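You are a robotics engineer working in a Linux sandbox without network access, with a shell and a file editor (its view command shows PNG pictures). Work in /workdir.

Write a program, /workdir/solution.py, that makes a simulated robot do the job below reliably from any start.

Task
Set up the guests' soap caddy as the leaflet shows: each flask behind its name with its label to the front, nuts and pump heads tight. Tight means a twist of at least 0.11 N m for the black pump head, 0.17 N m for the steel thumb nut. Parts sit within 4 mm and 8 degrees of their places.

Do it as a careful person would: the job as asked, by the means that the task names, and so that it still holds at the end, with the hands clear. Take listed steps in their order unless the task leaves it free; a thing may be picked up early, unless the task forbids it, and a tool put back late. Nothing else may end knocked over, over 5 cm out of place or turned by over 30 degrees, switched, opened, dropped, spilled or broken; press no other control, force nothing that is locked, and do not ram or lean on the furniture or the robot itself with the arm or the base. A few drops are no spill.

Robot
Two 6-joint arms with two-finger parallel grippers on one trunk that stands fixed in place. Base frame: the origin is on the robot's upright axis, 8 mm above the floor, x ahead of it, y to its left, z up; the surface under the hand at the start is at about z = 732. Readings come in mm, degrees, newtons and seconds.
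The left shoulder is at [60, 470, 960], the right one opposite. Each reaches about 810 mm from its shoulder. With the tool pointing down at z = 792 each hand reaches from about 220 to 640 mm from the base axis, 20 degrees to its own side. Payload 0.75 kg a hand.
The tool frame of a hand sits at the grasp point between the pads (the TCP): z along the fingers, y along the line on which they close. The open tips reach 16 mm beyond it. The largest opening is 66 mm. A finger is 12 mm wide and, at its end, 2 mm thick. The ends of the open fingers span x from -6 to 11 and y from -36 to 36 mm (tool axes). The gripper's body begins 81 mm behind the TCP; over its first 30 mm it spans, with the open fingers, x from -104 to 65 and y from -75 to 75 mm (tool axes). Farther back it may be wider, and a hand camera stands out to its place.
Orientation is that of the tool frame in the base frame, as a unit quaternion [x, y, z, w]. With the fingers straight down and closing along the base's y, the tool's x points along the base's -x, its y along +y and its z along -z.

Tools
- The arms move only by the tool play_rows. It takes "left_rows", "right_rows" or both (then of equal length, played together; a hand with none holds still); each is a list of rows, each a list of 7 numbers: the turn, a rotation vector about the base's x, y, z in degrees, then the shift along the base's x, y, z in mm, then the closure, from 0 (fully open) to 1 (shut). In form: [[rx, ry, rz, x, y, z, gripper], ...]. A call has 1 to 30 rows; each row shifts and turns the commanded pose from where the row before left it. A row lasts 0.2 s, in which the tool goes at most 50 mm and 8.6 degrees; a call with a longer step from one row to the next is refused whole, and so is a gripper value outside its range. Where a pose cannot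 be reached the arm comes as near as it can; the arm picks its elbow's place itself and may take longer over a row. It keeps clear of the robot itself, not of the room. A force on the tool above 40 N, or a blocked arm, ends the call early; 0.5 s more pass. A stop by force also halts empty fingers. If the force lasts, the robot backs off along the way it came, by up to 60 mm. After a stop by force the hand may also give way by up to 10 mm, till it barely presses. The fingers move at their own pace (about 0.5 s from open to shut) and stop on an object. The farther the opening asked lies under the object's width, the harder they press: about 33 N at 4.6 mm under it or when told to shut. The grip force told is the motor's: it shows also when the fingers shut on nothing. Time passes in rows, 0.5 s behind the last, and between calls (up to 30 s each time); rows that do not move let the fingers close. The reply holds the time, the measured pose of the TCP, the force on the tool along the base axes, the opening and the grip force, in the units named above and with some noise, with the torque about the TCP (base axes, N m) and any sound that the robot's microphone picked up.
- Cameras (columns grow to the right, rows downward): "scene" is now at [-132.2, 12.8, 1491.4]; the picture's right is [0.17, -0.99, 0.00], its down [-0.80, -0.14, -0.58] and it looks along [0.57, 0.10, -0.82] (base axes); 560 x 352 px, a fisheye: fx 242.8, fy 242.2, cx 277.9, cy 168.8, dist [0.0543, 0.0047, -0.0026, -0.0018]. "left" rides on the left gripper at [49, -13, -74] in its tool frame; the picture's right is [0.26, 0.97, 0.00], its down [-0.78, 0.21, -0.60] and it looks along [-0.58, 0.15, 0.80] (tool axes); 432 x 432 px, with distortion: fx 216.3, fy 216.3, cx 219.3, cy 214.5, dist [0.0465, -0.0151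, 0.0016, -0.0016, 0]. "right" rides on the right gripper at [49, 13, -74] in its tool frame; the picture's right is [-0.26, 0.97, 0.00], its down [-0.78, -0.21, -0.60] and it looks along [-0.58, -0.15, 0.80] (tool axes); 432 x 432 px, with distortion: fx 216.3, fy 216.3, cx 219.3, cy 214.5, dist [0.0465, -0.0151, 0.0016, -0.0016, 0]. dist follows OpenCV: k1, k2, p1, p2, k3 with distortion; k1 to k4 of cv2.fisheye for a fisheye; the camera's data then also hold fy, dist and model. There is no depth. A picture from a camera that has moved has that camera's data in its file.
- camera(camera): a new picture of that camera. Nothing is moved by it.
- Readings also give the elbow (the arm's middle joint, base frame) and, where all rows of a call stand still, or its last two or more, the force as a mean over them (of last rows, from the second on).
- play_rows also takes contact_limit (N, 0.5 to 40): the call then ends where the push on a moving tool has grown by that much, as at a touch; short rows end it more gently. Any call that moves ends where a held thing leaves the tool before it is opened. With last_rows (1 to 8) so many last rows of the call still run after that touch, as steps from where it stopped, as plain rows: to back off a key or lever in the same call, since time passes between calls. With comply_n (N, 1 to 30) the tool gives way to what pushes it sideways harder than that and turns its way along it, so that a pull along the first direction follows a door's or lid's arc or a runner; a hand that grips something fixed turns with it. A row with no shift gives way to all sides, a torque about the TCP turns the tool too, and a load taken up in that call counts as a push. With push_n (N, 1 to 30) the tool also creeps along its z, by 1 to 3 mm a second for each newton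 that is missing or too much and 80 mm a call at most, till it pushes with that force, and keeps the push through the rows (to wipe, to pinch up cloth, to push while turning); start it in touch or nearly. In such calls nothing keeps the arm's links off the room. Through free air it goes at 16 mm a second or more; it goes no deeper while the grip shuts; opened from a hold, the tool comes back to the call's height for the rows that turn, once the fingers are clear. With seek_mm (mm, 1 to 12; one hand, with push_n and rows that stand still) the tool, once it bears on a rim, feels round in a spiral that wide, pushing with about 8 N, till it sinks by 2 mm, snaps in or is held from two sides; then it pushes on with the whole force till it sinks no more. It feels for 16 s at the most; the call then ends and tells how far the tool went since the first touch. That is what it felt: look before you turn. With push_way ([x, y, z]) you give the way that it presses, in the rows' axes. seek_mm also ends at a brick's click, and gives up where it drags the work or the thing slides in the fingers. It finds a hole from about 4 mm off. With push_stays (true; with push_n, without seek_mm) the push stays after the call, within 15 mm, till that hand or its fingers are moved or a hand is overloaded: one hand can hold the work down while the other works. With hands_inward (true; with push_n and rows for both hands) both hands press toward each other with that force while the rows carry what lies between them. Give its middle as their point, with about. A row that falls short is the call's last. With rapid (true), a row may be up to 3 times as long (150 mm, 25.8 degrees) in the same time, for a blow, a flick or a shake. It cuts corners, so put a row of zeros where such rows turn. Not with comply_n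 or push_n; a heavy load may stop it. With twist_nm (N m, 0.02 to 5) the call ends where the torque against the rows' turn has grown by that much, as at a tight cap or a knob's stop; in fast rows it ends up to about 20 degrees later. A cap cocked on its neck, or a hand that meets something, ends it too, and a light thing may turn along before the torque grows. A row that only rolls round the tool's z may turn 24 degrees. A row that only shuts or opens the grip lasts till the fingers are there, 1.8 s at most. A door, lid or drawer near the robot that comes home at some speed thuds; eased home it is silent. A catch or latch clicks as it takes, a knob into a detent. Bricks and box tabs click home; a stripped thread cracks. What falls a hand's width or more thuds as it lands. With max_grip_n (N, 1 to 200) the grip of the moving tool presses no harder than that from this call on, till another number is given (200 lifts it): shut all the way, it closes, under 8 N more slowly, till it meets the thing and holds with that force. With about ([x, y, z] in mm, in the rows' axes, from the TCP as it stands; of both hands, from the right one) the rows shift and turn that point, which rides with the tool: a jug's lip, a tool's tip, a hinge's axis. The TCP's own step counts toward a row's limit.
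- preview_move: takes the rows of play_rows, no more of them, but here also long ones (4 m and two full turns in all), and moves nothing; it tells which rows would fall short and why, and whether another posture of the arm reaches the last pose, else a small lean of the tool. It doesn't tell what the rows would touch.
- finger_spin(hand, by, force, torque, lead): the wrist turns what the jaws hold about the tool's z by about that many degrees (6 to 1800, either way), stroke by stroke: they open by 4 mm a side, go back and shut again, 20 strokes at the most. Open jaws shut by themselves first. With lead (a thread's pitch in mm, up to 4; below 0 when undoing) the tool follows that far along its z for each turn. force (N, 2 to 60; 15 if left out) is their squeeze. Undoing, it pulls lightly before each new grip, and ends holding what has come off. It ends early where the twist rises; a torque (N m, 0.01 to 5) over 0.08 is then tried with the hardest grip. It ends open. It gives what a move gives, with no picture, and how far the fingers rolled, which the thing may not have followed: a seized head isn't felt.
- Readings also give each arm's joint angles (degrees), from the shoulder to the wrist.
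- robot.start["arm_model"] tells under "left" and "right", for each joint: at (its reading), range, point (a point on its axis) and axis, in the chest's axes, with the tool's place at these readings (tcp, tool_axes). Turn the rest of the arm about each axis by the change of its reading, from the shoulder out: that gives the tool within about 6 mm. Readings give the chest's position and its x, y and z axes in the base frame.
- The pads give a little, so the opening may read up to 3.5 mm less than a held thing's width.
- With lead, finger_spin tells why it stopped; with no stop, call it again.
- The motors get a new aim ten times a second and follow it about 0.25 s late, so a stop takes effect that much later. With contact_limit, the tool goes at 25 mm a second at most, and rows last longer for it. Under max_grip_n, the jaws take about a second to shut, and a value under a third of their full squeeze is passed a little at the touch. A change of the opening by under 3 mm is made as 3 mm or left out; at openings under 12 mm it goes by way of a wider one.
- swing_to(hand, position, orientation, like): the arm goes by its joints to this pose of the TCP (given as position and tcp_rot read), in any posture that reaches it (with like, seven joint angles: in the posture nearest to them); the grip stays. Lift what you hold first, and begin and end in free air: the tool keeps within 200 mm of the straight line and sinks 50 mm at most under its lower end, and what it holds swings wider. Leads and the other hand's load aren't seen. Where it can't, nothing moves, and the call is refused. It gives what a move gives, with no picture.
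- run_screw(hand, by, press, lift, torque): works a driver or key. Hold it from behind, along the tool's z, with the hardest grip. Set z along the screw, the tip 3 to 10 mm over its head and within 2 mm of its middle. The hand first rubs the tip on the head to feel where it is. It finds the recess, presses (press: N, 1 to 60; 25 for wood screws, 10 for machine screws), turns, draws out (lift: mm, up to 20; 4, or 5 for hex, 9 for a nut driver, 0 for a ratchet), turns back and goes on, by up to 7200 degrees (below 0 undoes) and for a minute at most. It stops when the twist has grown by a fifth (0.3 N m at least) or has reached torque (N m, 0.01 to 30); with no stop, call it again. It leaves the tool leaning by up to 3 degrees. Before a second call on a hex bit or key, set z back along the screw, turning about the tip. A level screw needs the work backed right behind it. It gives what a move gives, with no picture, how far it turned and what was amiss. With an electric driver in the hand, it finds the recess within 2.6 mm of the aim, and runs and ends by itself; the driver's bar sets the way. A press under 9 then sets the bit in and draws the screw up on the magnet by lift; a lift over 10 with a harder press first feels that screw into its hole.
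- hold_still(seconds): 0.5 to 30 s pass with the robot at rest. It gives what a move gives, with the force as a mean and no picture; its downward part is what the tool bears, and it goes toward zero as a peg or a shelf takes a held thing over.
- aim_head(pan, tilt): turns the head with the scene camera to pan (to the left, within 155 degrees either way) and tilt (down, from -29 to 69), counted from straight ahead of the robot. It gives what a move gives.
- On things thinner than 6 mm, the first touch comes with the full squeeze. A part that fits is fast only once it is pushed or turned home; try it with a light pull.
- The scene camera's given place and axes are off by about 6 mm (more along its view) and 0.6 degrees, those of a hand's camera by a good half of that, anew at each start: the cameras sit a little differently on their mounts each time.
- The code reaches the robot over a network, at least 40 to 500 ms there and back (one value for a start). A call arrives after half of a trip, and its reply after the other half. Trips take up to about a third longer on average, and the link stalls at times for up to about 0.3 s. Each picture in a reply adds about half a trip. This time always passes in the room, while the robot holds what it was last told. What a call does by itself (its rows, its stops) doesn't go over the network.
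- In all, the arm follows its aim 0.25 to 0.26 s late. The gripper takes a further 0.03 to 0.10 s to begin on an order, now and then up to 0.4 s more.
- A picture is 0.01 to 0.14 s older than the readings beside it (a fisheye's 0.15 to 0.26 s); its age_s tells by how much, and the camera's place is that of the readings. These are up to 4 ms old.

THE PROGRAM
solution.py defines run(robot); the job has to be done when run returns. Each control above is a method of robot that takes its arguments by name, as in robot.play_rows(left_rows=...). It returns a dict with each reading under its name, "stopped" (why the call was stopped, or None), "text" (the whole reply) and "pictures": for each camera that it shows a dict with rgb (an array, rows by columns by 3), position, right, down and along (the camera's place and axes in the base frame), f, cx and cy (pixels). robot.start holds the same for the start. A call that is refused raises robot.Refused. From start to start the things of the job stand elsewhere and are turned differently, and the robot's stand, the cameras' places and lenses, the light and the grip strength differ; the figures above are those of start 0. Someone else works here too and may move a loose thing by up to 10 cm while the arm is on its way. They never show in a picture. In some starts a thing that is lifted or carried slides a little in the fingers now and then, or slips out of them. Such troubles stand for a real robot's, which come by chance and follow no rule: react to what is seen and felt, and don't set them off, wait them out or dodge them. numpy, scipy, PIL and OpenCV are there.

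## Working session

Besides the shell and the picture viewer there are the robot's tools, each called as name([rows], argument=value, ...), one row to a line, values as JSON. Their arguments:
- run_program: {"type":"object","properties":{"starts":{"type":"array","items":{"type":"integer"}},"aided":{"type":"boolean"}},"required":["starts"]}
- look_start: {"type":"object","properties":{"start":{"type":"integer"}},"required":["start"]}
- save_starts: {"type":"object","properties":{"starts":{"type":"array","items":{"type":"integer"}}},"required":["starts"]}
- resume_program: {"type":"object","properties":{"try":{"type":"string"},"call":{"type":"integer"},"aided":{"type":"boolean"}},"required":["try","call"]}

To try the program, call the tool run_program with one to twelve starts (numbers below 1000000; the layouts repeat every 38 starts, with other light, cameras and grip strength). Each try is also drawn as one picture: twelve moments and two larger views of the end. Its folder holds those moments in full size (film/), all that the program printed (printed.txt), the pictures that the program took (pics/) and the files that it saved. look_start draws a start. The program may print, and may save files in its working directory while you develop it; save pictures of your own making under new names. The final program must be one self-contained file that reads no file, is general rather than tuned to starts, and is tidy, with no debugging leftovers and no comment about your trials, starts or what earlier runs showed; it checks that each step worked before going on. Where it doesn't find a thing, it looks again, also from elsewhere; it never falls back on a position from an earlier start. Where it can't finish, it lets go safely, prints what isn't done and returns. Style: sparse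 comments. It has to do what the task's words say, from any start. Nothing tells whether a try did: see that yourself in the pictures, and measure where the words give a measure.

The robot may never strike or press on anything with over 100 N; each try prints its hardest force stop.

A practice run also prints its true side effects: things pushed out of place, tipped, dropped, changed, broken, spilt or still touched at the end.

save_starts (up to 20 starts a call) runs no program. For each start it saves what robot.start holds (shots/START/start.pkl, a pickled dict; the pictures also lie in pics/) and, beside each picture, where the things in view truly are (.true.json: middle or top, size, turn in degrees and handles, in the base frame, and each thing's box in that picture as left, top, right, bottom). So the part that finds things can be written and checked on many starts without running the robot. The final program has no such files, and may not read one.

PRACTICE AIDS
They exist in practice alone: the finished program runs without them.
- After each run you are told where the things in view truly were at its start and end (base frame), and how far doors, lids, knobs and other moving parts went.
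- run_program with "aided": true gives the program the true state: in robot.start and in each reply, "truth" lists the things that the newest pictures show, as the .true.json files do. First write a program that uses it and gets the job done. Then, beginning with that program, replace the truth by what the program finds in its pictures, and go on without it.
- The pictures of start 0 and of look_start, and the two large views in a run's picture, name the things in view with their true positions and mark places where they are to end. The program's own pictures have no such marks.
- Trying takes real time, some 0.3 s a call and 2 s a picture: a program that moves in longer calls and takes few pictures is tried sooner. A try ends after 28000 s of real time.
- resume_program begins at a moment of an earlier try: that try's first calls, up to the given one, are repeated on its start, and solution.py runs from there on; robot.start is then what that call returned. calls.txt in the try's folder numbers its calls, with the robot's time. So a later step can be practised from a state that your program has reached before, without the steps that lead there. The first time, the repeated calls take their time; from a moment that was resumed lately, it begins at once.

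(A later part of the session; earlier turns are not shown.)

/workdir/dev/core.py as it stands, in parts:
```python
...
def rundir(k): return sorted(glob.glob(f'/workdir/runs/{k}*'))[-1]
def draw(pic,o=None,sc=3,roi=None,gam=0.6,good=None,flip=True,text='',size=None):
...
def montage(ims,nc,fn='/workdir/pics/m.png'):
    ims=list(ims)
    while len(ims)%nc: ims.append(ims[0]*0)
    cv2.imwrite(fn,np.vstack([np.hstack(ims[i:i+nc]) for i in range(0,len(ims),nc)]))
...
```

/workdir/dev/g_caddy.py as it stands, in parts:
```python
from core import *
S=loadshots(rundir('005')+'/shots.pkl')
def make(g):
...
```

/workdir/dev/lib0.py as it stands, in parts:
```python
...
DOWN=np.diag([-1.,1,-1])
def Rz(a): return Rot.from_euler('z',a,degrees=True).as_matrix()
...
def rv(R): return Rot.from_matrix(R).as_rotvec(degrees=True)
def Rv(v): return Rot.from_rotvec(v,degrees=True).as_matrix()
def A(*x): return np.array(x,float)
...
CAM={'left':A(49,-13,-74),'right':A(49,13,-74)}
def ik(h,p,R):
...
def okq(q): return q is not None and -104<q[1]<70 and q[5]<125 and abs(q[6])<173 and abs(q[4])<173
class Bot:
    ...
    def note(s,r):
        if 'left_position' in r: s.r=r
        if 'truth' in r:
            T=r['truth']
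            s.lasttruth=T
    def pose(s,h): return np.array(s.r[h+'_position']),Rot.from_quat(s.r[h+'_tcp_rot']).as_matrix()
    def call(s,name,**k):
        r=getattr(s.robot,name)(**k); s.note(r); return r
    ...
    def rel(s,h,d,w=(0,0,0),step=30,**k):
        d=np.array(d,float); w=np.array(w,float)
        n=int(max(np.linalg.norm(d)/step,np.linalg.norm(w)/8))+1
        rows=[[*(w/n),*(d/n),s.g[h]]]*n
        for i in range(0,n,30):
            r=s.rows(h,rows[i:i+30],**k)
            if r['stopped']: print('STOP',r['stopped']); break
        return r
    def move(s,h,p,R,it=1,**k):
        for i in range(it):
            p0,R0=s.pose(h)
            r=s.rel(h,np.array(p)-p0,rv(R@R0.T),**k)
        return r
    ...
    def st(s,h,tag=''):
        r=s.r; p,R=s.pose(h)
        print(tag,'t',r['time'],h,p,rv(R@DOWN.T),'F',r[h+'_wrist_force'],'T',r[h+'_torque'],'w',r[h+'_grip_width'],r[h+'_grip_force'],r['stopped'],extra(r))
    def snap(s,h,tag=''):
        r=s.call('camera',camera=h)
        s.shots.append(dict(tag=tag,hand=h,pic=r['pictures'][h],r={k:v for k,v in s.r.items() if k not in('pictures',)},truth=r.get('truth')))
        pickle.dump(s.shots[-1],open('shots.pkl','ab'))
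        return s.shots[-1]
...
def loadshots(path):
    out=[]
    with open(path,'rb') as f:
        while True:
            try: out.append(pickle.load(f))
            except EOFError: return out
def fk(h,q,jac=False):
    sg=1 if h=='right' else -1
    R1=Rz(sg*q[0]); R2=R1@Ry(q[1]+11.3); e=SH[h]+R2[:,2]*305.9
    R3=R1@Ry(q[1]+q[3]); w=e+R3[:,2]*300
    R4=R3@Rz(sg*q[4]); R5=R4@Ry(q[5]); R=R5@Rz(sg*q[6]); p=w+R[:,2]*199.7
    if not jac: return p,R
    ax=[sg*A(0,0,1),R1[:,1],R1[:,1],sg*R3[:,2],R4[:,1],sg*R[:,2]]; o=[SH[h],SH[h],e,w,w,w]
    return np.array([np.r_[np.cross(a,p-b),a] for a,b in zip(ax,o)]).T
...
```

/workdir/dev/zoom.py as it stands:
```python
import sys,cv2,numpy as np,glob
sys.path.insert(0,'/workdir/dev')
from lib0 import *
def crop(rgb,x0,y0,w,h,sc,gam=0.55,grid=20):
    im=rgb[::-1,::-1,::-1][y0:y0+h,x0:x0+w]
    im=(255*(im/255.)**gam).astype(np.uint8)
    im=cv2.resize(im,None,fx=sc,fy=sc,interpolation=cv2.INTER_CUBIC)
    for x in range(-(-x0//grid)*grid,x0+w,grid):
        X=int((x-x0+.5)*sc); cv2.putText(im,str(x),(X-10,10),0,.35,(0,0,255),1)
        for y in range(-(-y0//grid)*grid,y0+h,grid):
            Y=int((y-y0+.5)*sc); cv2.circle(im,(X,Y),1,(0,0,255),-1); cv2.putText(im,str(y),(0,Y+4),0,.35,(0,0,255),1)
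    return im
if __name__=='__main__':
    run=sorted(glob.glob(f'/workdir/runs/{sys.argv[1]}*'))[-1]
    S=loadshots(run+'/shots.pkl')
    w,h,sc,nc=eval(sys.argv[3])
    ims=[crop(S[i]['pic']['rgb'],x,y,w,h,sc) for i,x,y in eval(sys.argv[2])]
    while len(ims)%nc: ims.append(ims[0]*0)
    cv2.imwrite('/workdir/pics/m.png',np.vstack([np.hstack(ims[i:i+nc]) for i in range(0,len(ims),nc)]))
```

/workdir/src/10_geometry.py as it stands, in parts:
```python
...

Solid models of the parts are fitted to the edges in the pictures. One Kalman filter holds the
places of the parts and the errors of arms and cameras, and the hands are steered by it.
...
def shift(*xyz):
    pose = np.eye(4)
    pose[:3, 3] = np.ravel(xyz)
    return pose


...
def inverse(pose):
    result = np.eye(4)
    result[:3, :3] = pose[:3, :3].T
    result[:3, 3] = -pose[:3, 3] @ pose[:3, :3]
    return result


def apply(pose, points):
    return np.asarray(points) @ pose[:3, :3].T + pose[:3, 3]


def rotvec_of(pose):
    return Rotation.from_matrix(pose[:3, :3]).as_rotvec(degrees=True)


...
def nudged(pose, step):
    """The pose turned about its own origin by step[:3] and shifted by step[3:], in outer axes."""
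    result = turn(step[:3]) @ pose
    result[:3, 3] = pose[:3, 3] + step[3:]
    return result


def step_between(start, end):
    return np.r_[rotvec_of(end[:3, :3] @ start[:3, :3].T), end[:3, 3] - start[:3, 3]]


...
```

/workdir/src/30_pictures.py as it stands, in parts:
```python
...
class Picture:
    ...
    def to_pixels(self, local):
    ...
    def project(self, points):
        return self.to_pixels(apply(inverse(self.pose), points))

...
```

View /workdir/pics/m.png

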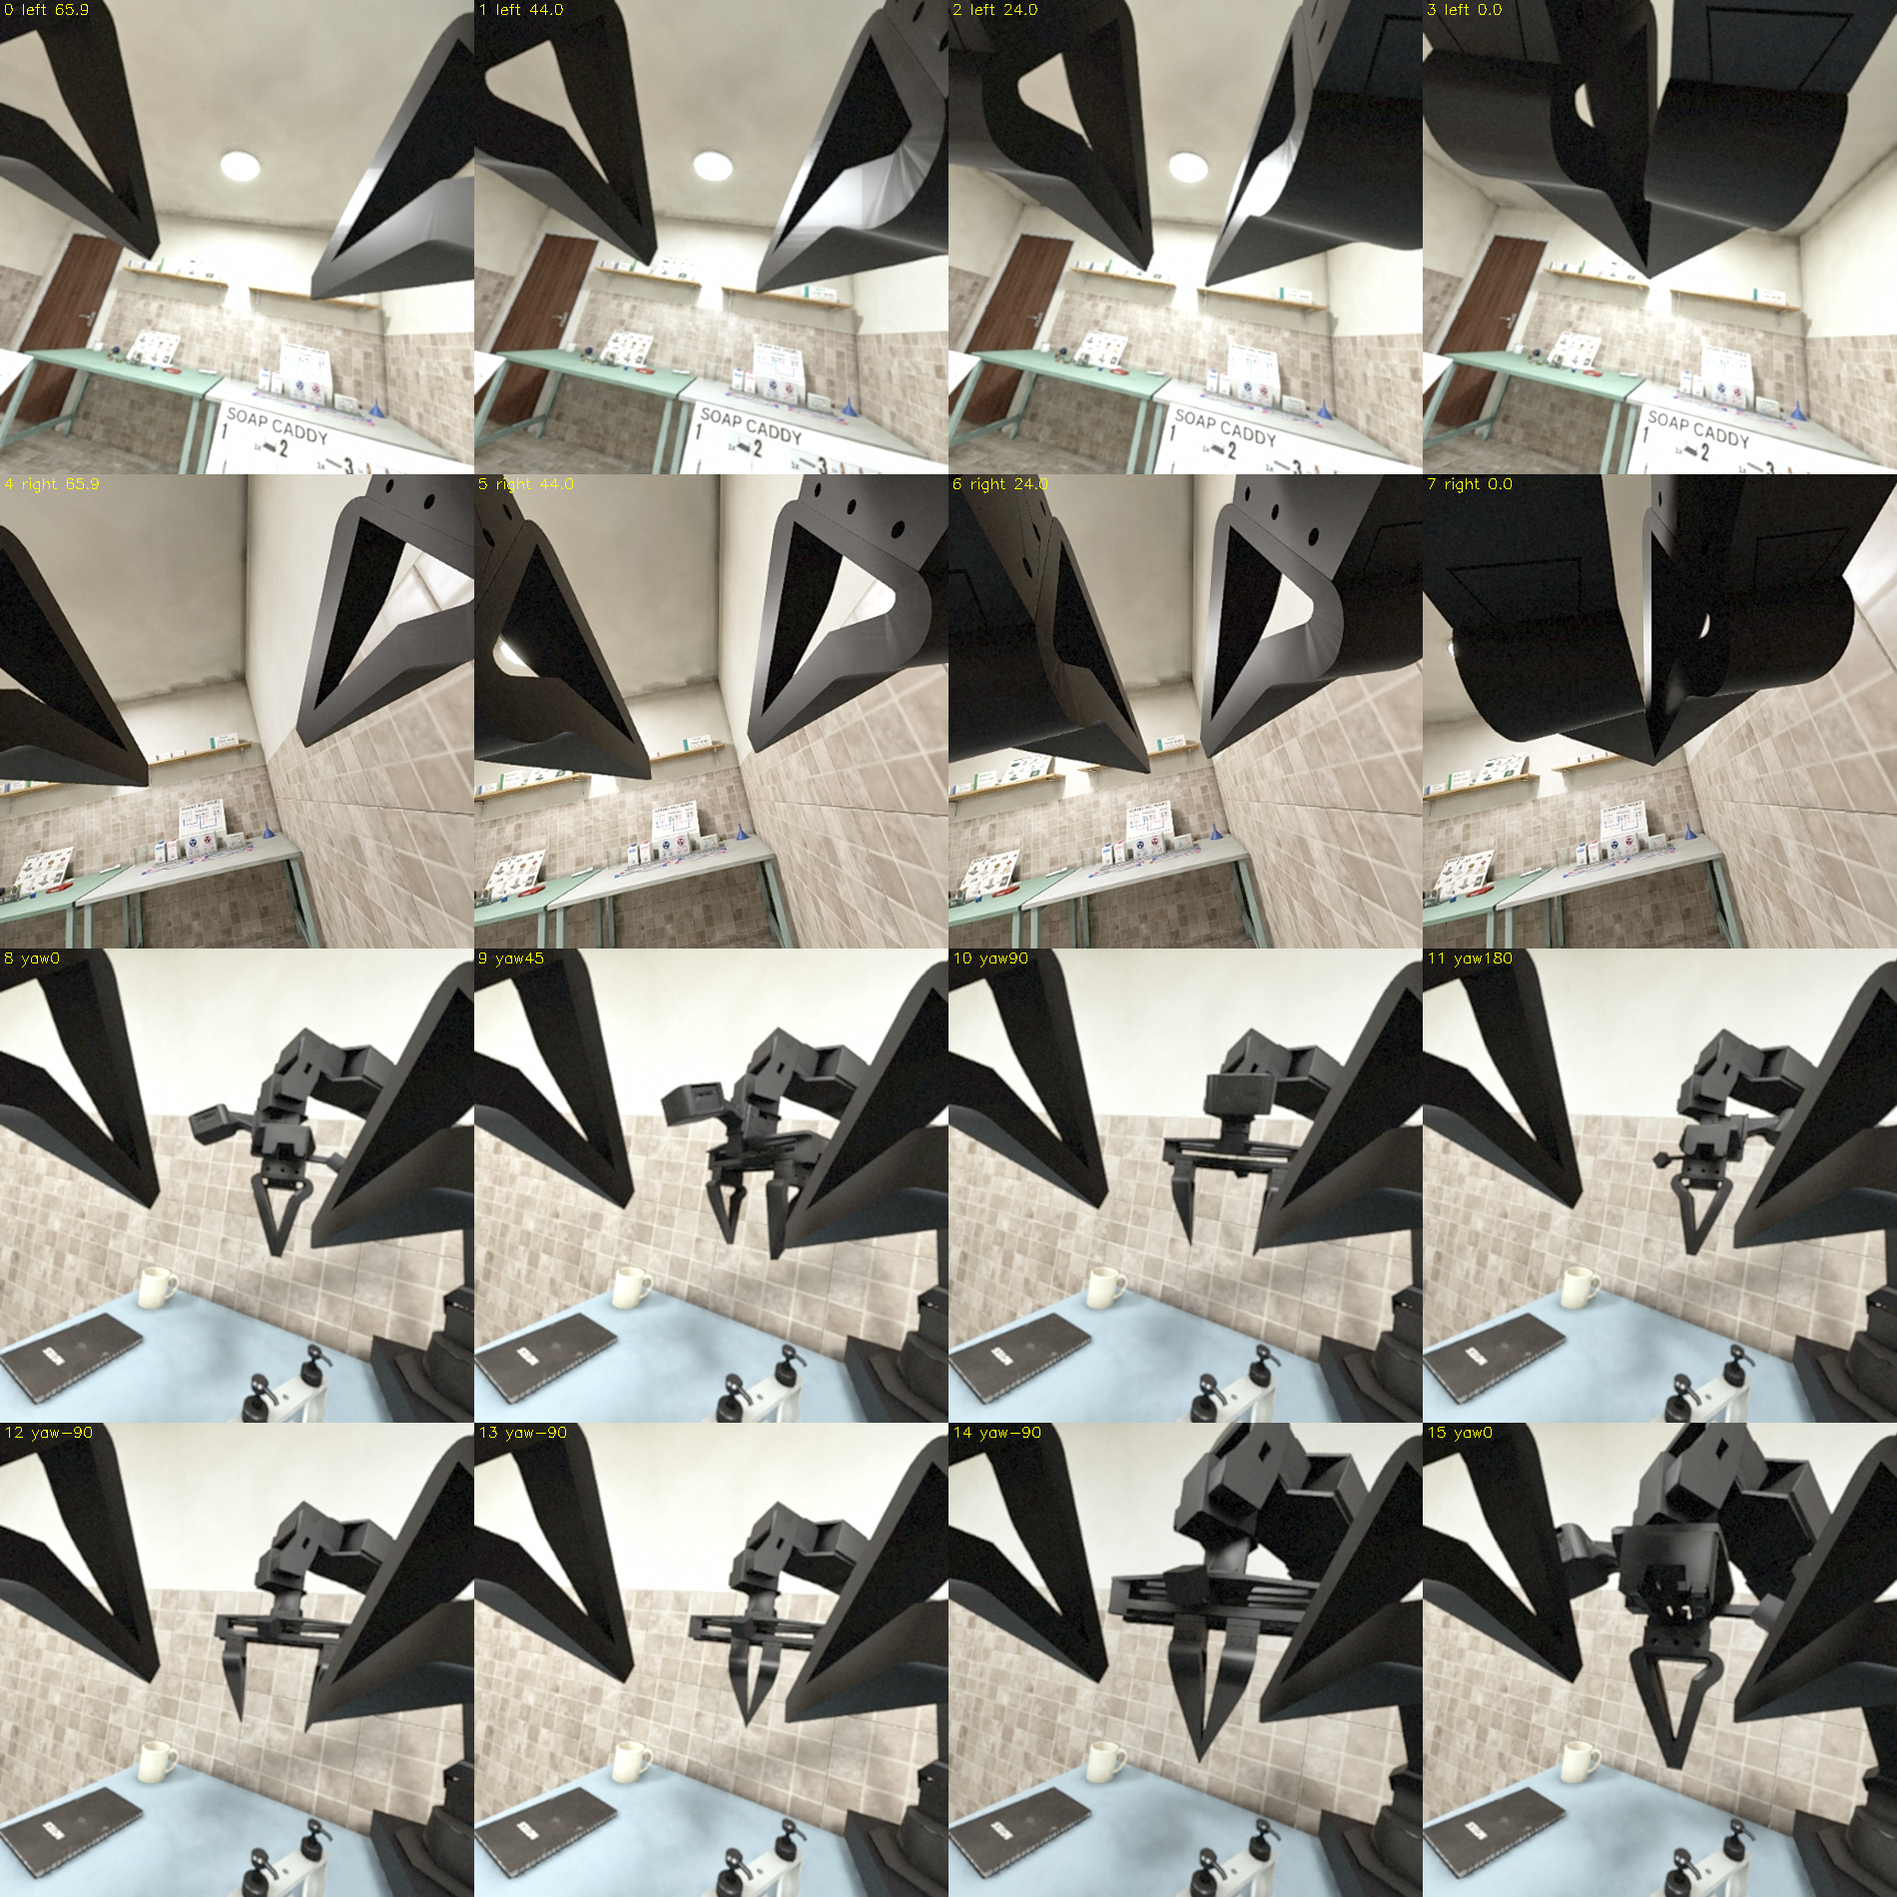

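```bash
cd /workdir/dev && cat > g_finger.py <<'E'
from core import *
from scipy.optimize import least_squares
from scipy import ndimage as ni
S=loadshots(rundir('007')+'/shots.pkl')[:8]
def tool(r,h):
    T=shift(r[h+'_position']); T[:3,:3]=Rotation.from_quat(r[h+'_tcp_rot']).as_matrix(); return T
# nominal mounts
M={}
for h in HANDS:
    L=[]
    for k in ('005','007'):
        for s in loadshots(rundir(k)+'/shots.pkl'):
            if s['hand']==h: L.append(inverse(tool(s['r'],h))@Picture(h,s['pic']).given_pose)
    M[h]=nudged(L[0],np.median([step_between(L[0],l) for l in L],axis=0))
    D=np.array([step_between(M[h],l) for l in L])
    print(h,M[h][:3,3],rotvec_of(M[h]),D.std(0),np.median(abs(D),axis=0))
    L=[]
    for s in range(40):
        d=pickle.load(open(f'../shots/{s}/start.pkl','rb')); L.append(inverse(tool(d,h))@Picture(h,d['pictures'][h]).given_pose)
    D=np.array([step_between(M[h],l) for l in L]); print(D.mean(0),D.std(0))
g=dict(xa=-4,xb=4,t0=.5,z1=-28,xc=-17,xd=17,f1=3,t1=14,z2=-48,xe=-23,f2=4.5,t2=18,bx=19,bz=-45,br=9,b0=-18,b1=18,bt=18,bf=4,zt=16,f0=0)
def make(g):
    G=type('G',(),g)
    sec=lambda x0,x1,y0,y1,z:[(x,y,z) for x in(x0,x1) for y in(y0,y1)]
    s1=sec(G.xc,G.xd,G.f1,G.t1,G.z1)
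    a=np.linspace(-np.pi/2,np.pi/4,6)
    return [np.array(sec(G.xa,G.xb,G.f0,G.t0,G.zt)+s1),np.array(s1+[(G.xe,y,G.z2) for y in(G.f2,G.t2)]+[(G.bx+G.br*np.cos(t),y,G.bz+G.br*np.sin(t)) for t in a for y in(G.bf,G.bt)]),box((G.b0,G.b1),(G.f2,G.t2),(-72,G.z2))]
P=[Picture(s['hand'],s['pic']) for s in S]
C=[]
for s in S:
    rgb=s['pic']['rgb'].astype(float); bg=(rgb[...,0]>45)&(rgb[...,0]>rgb[...,2]+6); bg=ni.binary_opening(bg,iterations=1)
    lab,n=ni.label(bg); big=np.argmax(np.bincount(lab[lab>0])); bg=lab==big
    fg=ni.binary_opening(~bg,iterations=2)
    e=fg&~ni.binary_erosion(fg,border_value=1); e[:150]=0
    C.append(np.argwhere(e)[::3,::-1].astype(float))
K=list(g)
def res(x,vis=False):
    sol=make(dict(zip(K,x))); out=[];ims=[]
    for s,p,c in zip(S,P,C):
        h=s['hand']; p.pose=nudged(M[h],x[len(K)+6*HANDS.index(h):][:6]); w=s['r'][h+'_grip_width']/2
        D=[]; im=draw(p,sc=1,flip=False) if vis else 0
        for sg in(-1,1):
            for v in sol:
                loc=apply(inverse(p.pose),(v+[0,w,0])*[1,sg,1]); uv=loc[:,:2]/loc[:,2:]
                cc=cv2.undistortPoints(((c-p.centre)/p.focal)[:,None],np.eye(3),p.lens)[:,0]
                hull=ConvexHull(uv); E=hull.equations; D.append((cc@E[:,:2].T+E[:,2]).max(1)*216+.5)
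                if vis:
                    for a,b in hull.simplices:
                        q=p.to_pixels(np.c_[np.linspace(uv[a],uv[b],30),np.ones(30)]); cv2.polylines(im,[q.round().astype(np.int32)],False,(0,255,0))
        out.append(np.min(D,axis=0)); ims.append(im[::-1,::-1] if vis else 0)
    if vis: montage(ims,4)
    return np.concatenate(out+[x[len(K):]/np.tile([.3,.3,.3,3,3,3],2),(x[:len(K)]-list(g.values()))/20])
x=np.r_[list(g.values()),np.zeros(12)]
for fs in(8,3,1):
    x=least_squares(res,x,loss='cauchy',f_scale=fs,max_nfev=15).x
print({k:round(float(v),1) for k,v in zip(K,x)},x[len(K):]); res(x,True)
E
time python3 g_finger.py
```

```text
left [ 48.38 -12.68 -74.59] [-31.16 -24.04  72.44] [0.07 0.13 0.13 0.43 0.35 0.3 ] [0.03 0.06 0.04 0.15 0.07 0.1 ]
[-0.05  0.08 -0.05 -0.1   0.17  0.18] [0.06 0.07 0.06 0.14 0.18 0.15]
right [ 49.7   13.28 -73.34] [-25.74 -33.35 100.77] [0.2  0.17 0.2  1.18 1.89 0.58] [0.06 0.12 0.08 0.24 0.29 0.16]
[ 0.03  0.06  0.03 -0.25  0.01  0.02] [0.06 0.07 0.06 0.38 0.16 0.51]
{'xa': 0.9, 'xb': 0.9, 't0': 0.1, 'z1': -25.3, 'xc': -19.2, 'xd': 15.5, 'f1': 6.6, 't1': 24.6, 'z2': -49.0, 'xe': -30.3, 'f2': 8.9, 't2': 27.7, 'bx': 27.0, 'bz': -38.4, 'br': 0.0, 'b0': -21.3, 'b1': 20.7, 'bt': 27.8, 'bf': 3.8, 'zt': 23.5, 'f0': -4.9} [-1.89  0.47  2.43  1.42 -0.4  -6.44  0.97 -6.01  0.69  0.35 -1.05  9.07]
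real	0m8.354s
user	0m9.863s
sys	0m0.840s
```

View /workdir/pics/m.png

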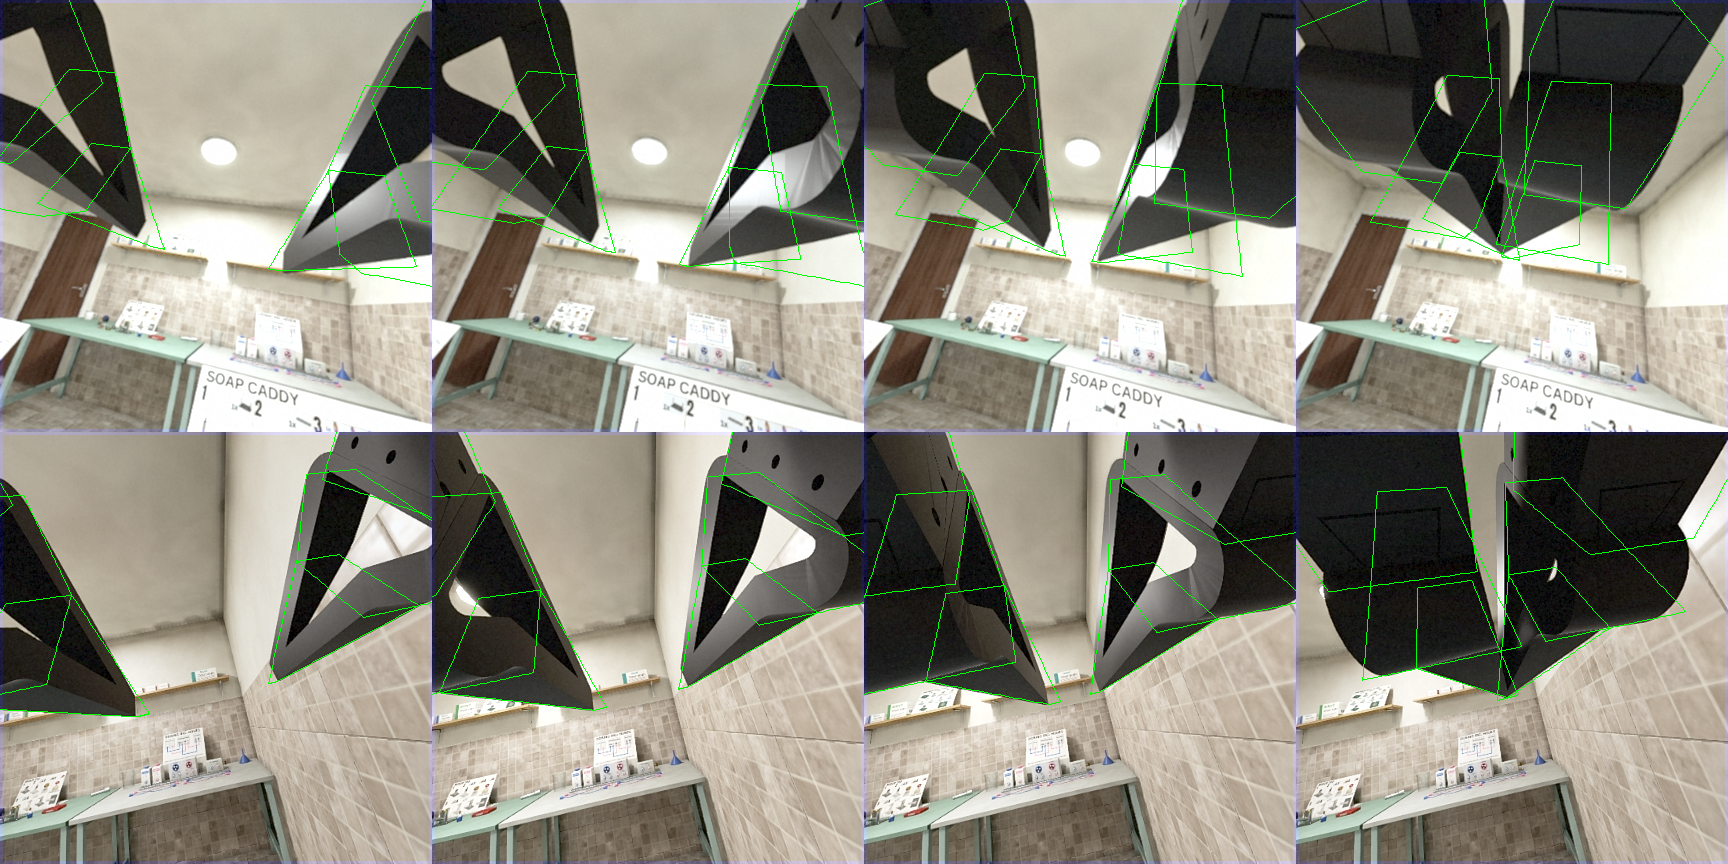

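```bash
cd /workdir && python3 dev/zoom.py 007 "[(4,0,130),(6,0,130),(0,0,130),(2,0,130)]" "(432,160,2.3,2)"
```

```text
(no output)
```

View /workdir/pics/m.png

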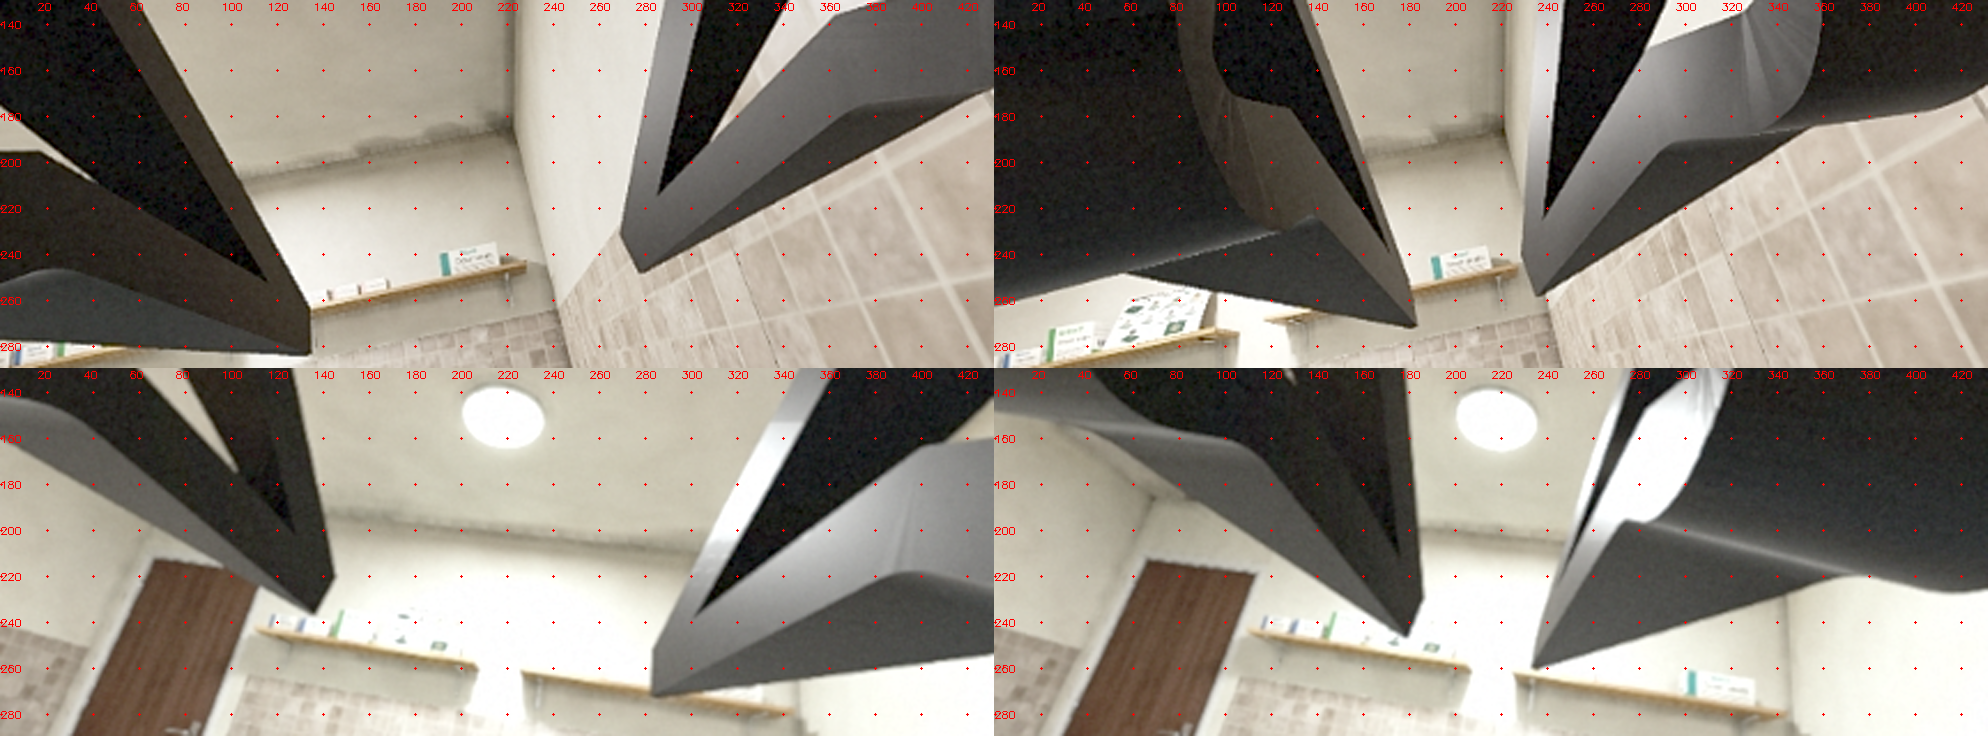

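```bash
cd /workdir/dev && python3 - <<'E'
s=open('g_finger.py').read()
s=s.replace("bg=(rgb[...,0]>45)&(rgb[...,0]>rgb[...,2]+6)","rgb=cv2.GaussianBlur(rgb,(0,0),.7); bg=(rgb[...,0]>(60 if s['hand']=='right' else 85))&(rgb[...,1]>rgb[...,2]-2)")
s=s.replace("e[:150]=0","e[:120]=0")
s=s.replace("    if vis: montage(ims,4)","""    if vis: montage(ims,4)
    G=dict(zip(K,x))
    for i,ox,oy,pts in[(4,0,0,[(311,312),(311,355),(621,234),(641,273)]),(6,994,0,[(1413,288),(1417,328),(1521,255),(1538,297)]),(0,0,368,[(335,577),(315,614),(653,650),(653,697)]),(2,994,368,[(1424,598),(1408,637),(1538,626),(1533,670)])]:
        w=S[i]['r'][S[i]['hand']+'_grip_width']/2+G['f0']
        uv=P[i].project(np.array([(G[k],sg*w,G['zt']) for sg in(1,-1) for k in('xa','xb')]))
        e=uv-(431-((np.array(pts)-[ox,oy])/2.3-.5+[0,130])); out+=[e.ravel()*.7]*6
        if vis: print(e.ravel())""")
s=s.replace("g=dict(xa=-4,xb=4,t0=.5,z1=-28,xc=-17,xd=17,f1=3,t1=14,z2=-48,xe=-23,f2=4.5,t2=18,bx=19,bz=-45,br=9,b0=-18,b1=18,bt=18,bf=4,zt=16,f0=0)","g=dict(xa=-5,xb=6,t0=.5,z1=-28,xc=-17,xd=18,f1=3,t1=18,z2=-50,xe=-24,f2=4.5,t2=22,bx=19,bz=-45,br=9,b0=-18,b1=18,bt=22,bf=4,zt=16,f0=0)")
s=s.replace("x[len(K):]/np.tile([.3,.3,.3,3,3,3],2),","*[x[len(K):]/np.tile([.3,.3,.3,3,3,3],2)/3]*20,")
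s=s.replace("max_nfev=15","max_nfev=30")
open('g_finger.py','w').write(s)
E
time python3 g_finger.py
```

```text
left [ 48.38 -12.68 -74.59] [-31.16 -24.04  72.44] [0.07 0.13 0.13 0.43 0.35 0.3 ] [0.03 0.06 0.04 0.15 0.07 0.1 ]
[-0.05  0.08 -0.05 -0.1   0.17  0.18] [0.06 0.07 0.06 0.14 0.18 0.15]
right [ 49.7   13.28 -73.34] [-25.74 -33.35 100.77] [0.2  0.17 0.2  1.18 1.89 0.58] [0.06 0.12 0.08 0.24 0.29 0.16]
[ 0.03  0.06  0.03 -0.25  0.01  0.02] [0.06 0.07 0.06 0.38 0.16 0.51]
{'xa': -31.5, 'xb': -20.4, 't0': 0.9, 'z1': -46.4, 'xc': -29.6, 'xd': 14.2, 'f1': 5.2, 't1': 27.9, 'z2': -61.8, 'xe': -29.6, 'f2': 6.7, 't2': 25.5, 'bx': 9.7, 'bz': -49.7, 'br': 10.6, 'b0': -28.1, 'b1': 19.0, 'bt': 26.1, 'bf': 14.9, 'zt': 6.2, 'f0': 0.5} [ -0.06 -21.61   0.19   0.92  -0.82  17.     0.02 -21.82  -0.07  -0.41  -3.42  10.71]
[-0.48 -0.18  1.16  0.29  0.04 -2.72 -2.28  0.77]
[ 1.41  0.01  0.26  0.93 -1.42 -2.71 -1.56  0.83]
[-1.66 -3.36  1.46 -0.12  0.13 -2.36 -1.03  0.51]
[-0.29 -3.18  1.02 -0.31 -1.31 -2.4   0.03  0.92]
real	0m18.837s
user	0m24.680s
sys	0m0.771s
```

View /workdir/pics/m.png

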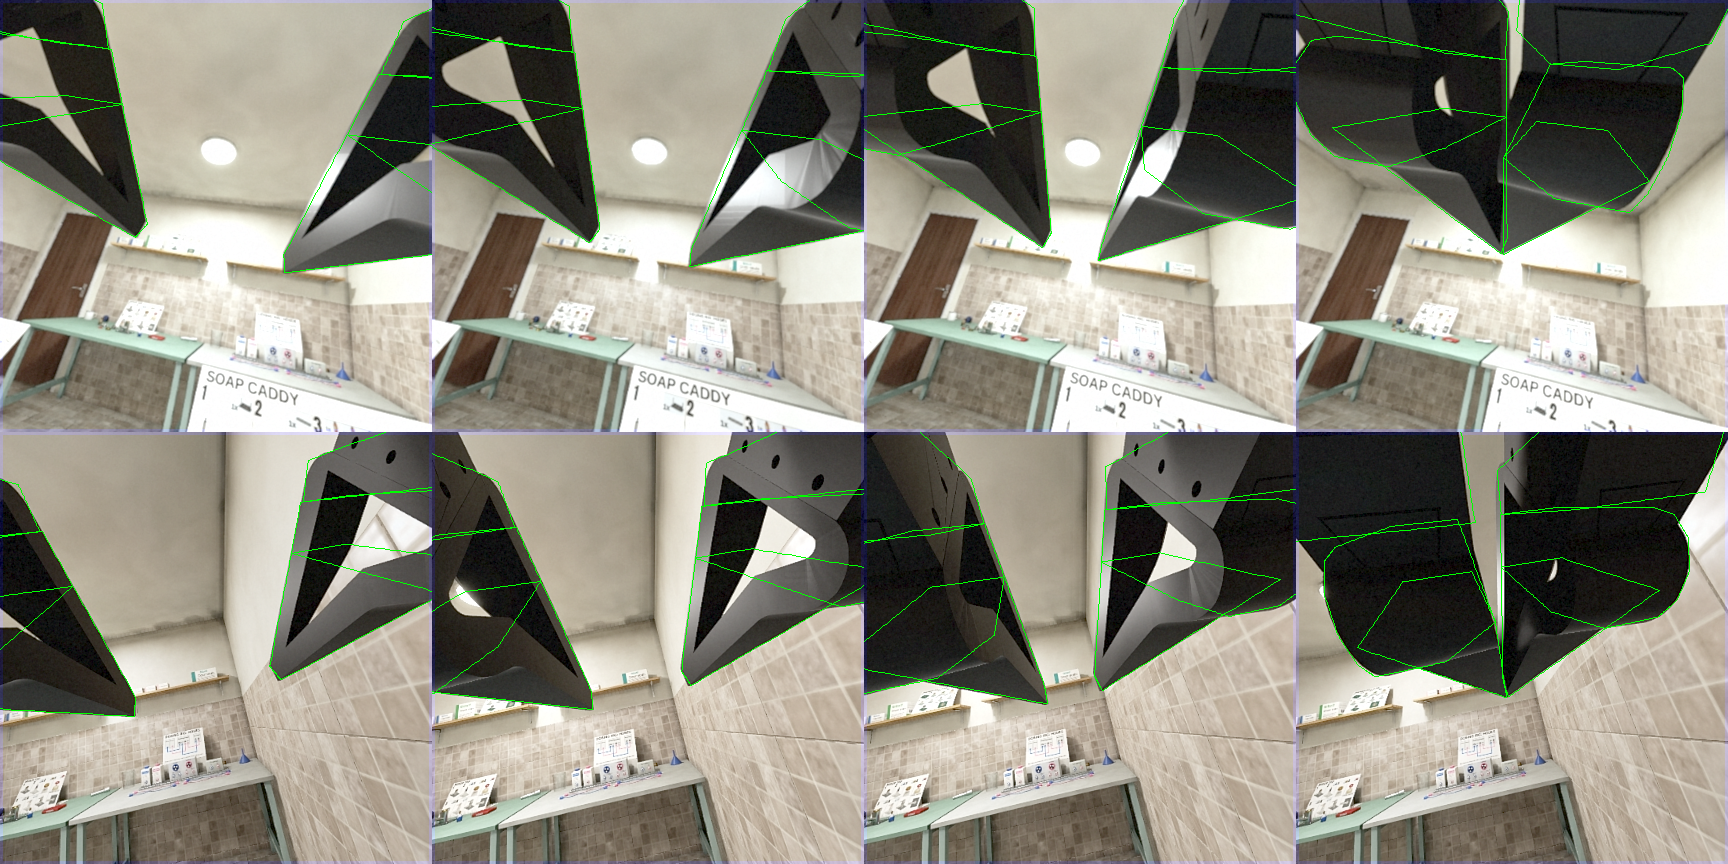

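```bash
cd /workdir/dev && python3 - <<'E'
s=open('g_finger.py').read()
s=s.replace("def res(x,vis=False):\n","def res(x,vis=False):\n    x=x.copy(); x[len(K)+7]=-x[len(K)+1]; x[K.index('zt')]=16; x[K.index('xa')]=-x[K.index('xb')]\n")
s=s.replace("[(G.bx+G.br*np.cos(t),y,G.bz+G.br*np.sin(t)) for t in a for y in(G.bf,G.bt)]","[(G.bx+G.br*np.cos(t),y,G.bz+G.br*np.sin(t)) for t in a for y in(G.f2,G.bt)]")
s=s.replace("*[x[len(K):]/np.tile([.3,.3,.3,3,3,3],2)/3]*20,","*[x[len(K):]/np.tile([.3,.3,.3,30,30,30],2)/3]*20,")
open('g_finger.py','w').write(s)
E
time python3 g_finger.py | tail -5
```

```text
{'xa': 116.8, 'xb': 4.8, 't0': 0.6, 'z1': -40.1, 'xc': -26.0, 'xd': 16.5, 'f1': 6.0, 't1': 24.8, 'z2': -56.9, 'xe': -31.6, 'f2': 7.8, 't2': 26.3, 'bx': 13.0, 'bz': -49.3, 'br': 10.3, 'b0': -21.7, 'b1': 15.0, 'bt': 26.1, 'bf': 4.0, 'zt': -2704.2, 'f0': 0.4} [  -0.22    0.      0.07   -1.78   -1.18    4.02    0.04 1903.63   -0.06   -5.01   -3.4    -2.58]
[ 0.8   1.83 -0.17  0.17 -0.56 -0.5  -0.28 -0.12]
[ 1.99  2.1   0.09  0.54 -1.49 -0.55 -0.46  0.15]
[-0.6  -0.86 -0.29 -1.14 -1.4  -0.25 -0.09 -0.07]
[ 0.11 -0.78  0.06 -1.2  -1.8  -0.12  0.12  0.2 ]
real	0m15.913s
user	0m20.450s
sys	0m0.790s
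```

```bash
cd /workdir && cat > solution.py <<'E'
import sys; sys.path.insert(0,'/workdir/dev')
from lib0 import *
def run(robot):
    b=Bot(robot); rng=np.random.default_rng(int(robot.start['left_position'][0]*10))
    T={t['name']:t for t in robot.start['truth']}
    c=np.array(T['black bottle caddy']['centre'])-[30,0,40]
    park={'left':A(260,500,1080),'right':A(260,-480,1080)}
    for h in park: b.move(h,park[h],DOWN)
    b.call('aim_head',pan=0,tilt=50); b.snap('scene')
    for h in park:
        sg=1 if h=='left' else -1
        n=0
        while n<14:
            p=A(rng.uniform(200,520),sg*rng.uniform(-120,380),rng.uniform(950,1080))
            if p[0]>430 and p[2]<1040 and p[1]>-150: continue
            d=c-p; yaw=np.degrees(np.arctan2(d[1],d[0]))+rng.uniform(-100,100)
            R=Rv([*rng.uniform(-25,25,2),0])@Rz(yaw)@DOWN
            l=R.T@(c-p)-CAM[h]; dist=np.linalg.norm(l); l/=dist
            if l@A(-.25,.07*sg,.965)<.975 or dist>400: continue
            p0,R0=b.pose(h); w=rv(R@R0.T)
            Q=[ik(h,p0+(p-p0)*t,Rv(w*t)@R0) for t in np.linspace(0,1,30)]
            if not all(okq(q) for q in Q) or np.abs(np.diff(Q,axis=0)).max()>30: continue
            b.move(h,p,R); b.call('hold_still',seconds=.5); b.snap(h,'v'); n+=1
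            if n%7==0:
                for d,w in[((20,20*sg,0),(0,0,0)),((-20,-20*sg,0),(0,0,0)),((0,0,0),(4,4,6)),((0,0,0),(-4,-4,-6))]:
                    b.rel(h,d,w); b.rel(h,-np.array(d),-np.array(w)); b.call('hold_still',seconds=.5); b.snap(h,'b')
        p0,R0=b.pose(h); q=ik(h,p0,R0); q1=ik(h,park[h],DOWN)
        b.rel(h,[0,0,40])
        for t in(.33,.66,1):
            p,R=fk(h,q+(q1-q)*t); p[2]=1080; p[0]=min(p[0],400); b.move(h,p,R)
E
```

```text
(no output)
```

run_program(starts=[9,13,17,33,12], aided=true)

```text
start 9: the program ran to its end; ended at 188 s after 160 calls; force stops 0; side effects: none; picture: runs/008_start9/film.png
truly, at the start (base frame, mm): black bottle caddy middle [402.0, -108.0, 804.0], turned 93.0 degrees; steel drip dish middle [308.0, 123.0, 738.0], turned -89.0 degrees; teal shampoo flask middle [546.0, 90.0, 802.0], turned 142.0 degrees; pink conditioner flask middle [491.0, 256.0, 802.0], turned -130.0 degrees; orange shower gel flask middle [404.0, 124.0, 802.0], turned -174.0 degrees; silver lock plate middle [251.0, -107.0, 748.0], turned -97.0 degrees; steel thumb nut middle [297.0, -281.0, 739.0], turned -103.0 degrees; black pump head middle [425.0, -330.0, 820.0], turned -90.0 degrees; black pump head middle [425.0, -392.0, 820.0], turned -90.0 degrees; black pump head middle [426.0, -454.0, 820.0], turned -90.0 degrees; grey drying stand middle [432.0, -392.0, 788.0], turned -90.0 degrees; grey plate rest middle [251.0, -107.0, 738.0], turned -97.0 degrees; soap caddy leaflet middle [739.0, 64.0, 864.0], turned -100.0 degrees
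truly, at the end (base frame, mm): black bottle caddy middle [402.0, -108.0, 804.0], turned 93.0 degrees; steel drip dish middle [308.0, 123.0, 738.0], turned -89.0 degrees; teal shampoo flask middle [546.0, 90.0, 802.0], turned 142.0 degrees; pink conditioner flask middle [491.0, 256.0, 802.0], turned -130.0 degrees; orange shower gel flask middle [404.0, 124.0, 802.0], turned -174.0 degrees; silver lock plate middle [251.0, -107.0, 748.0], turned -97.0 degrees; steel thumb nut middle [297.0, -281.0, 739.0], turned -103.0 degrees; steel thumb nut middle [212.0, -294.0, 739.0], turned -97.0 degrees; black pump head middle [425.0, -330.0, 820.0], turned -90.0 degrees; black pump head middle [425.0, -392.0, 820.0], turned -90.0 degrees; black pump head middle [426.0, -454.0, 820.0], turned -90.0 degrees; grey drying stand middle [432.0, -392.0, 788.0], turned -90.0 degrees

start 13: the simulator could not run this start; take another

start 17: the simulator could not run this start; take another

start 33: the program ran to its end; ended at 224 s after 160 calls; force stops 0; side effects: none; picture: runs/008_start33/film.png
truly, at the start (base frame, mm): black bottle caddy middle [392.0, -10.0, 816.0], turned -91.0 degrees; steel drip dish middle [519.0, 21.0, 750.0], turned -114.0 degrees; teal shampoo flask middle [356.0, 336.0, 814.0], turned 30.0 degrees; pink conditioner flask middle [419.0, 459.0, 814.0], turned -35.0 degrees; orange shower gel flask middle [428.0, 178.0, 814.0], turned -104.0 degrees; silver lock plate middle [247.0, -15.0, 760.0], turned -75.0 degrees; steel thumb nut middle [435.0, -186.0, 750.0], turned 129.0 degrees; steel thumb nut middle [355.0, -300.0, 750.0], turned -11.0 degrees; black pump head middle [423.0, -274.0, 832.0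], turned -82.0 degrees; black pump head middle [432.0, -335.0, 832.0], turned -82.0 degrees; black pump head middle [441.0, -397.0, 832.0], turned -82.0 degrees; grey drying stand middle [439.0, -334.0, 800.0], turned -82.0 degrees; grey plate rest middle [247.0, -15.0, 750.0], turned -75.0 degrees; soap caddy leaflet middle [631.0, 362.0, 875.0], turned -97.0 degrees
truly, at the end (base frame, mm): black bottle caddy middle [392.0, -10.0, 816.0], turned -91.0 degrees; steel drip dish middle [519.0, 21.0, 750.0], turned -114.0 degrees; teal shampoo flask middle [356.0, 336.0, 814.0], turned 30.0 degrees; pink conditioner flask middle [419.0, 459.0, 814.0], turned -35.0 degrees; orange shower gel flask middle [428.0, 178.0, 814.0], turned -104.0 degrees; silver lock plate middle [247.0, -15.0, 760.0], turned -75.0 degrees; steel thumb nut middle [435.0, -186.0, 750.0], turned 129.0 degrees; steel thumb nut middle [355.0, -300.0, 750.0], turned -11.0 degrees; black pump head middle [423.0, -274.0, 832.0], turned -82.0 degrees; black pump head middle [432.0, -335.0, 832.0], turned -82.0 degrees; black pump head middle [441.0, -397.0, 832.0], turned -82.0 degrees; grey drying stand middle [439.0, -334.0, 800.0], turned -82.0 degrees

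start 12: the simulator could not run this start; take another
```

```bash
cd /workdir; ls runs; for s in 13 17 12; do ls -la runs/008_start$s; tail -3 runs/008_start$s/printed.txt; tail -2 runs/008_start$s/calls.txt; ls runs/008_start$s/pics | wc -l; done; df -h . | tail -1
```

```text
003_start6
004_start1
005_start1
006_start0
006_start18
006_start5
007_start35
008_start12
008_start13
008_start17
008_start33
008_start9
total 3920
drwxr-xr-x  4 agent agent    4096 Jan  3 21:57 .
drwxr-xr-x 14 agent agent    4096 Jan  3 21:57 ..
drwxr-xr-x  2 agent agent    4096 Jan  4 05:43 .link
drwxr-xr-x  2 agent agent    4096 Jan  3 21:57 pics
-rw-r--r--  1 agent agent       0 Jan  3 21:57 printed.txt
-rw-r--r--  1 agent agent 3992199 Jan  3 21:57 shots.pkl
-rw-r--r--  1 agent agent    1666 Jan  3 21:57 solution.py
20
total 7792
drwxr-xr-x  4 agent agent    4096 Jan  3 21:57 .
drwxr-xr-x 14 agent agent    4096 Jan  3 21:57 ..
drwxr-xr-x  2 agent agent    4096 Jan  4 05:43 .link
drwxr-xr-x  2 agent agent    4096 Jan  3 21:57 pics
-rw-r--r--  1 agent agent       0 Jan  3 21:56 printed.txt
-rw-r--r--  1 agent agent 7954613 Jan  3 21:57 shots.pkl
-rw-r--r--  1 agent agent    1666 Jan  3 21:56 solution.py
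34
total 1712
drwxr-xr-x  4 agent agent    4096 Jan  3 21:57 .
drwxr-xr-x 14 agent agent    4096 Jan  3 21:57 ..
drwxr-xr-x  2 agent agent    4096 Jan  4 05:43 .link
drwxr-xr-x  2 agent agent    4096 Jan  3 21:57 pics
-rw-r--r--  1 agent agent       0 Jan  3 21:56 printed.txt
-rw-r--r--  1 agent agent 1728907 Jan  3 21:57 shots.pkl
-rw-r--r--  1 agent agent    1666 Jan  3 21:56 solution.py
12
/dev/vda        252G  1.7G   80G   3% /tail: cannot open 'runs/008_start13/calls.txt' for reading: No such file or directory
tail: cannot open 'runs/008_start17/calls.txt' for reading: No such file or directory
tail: cannot open 'runs/008_start12/calls.txt' for reading: No such file or directory
```

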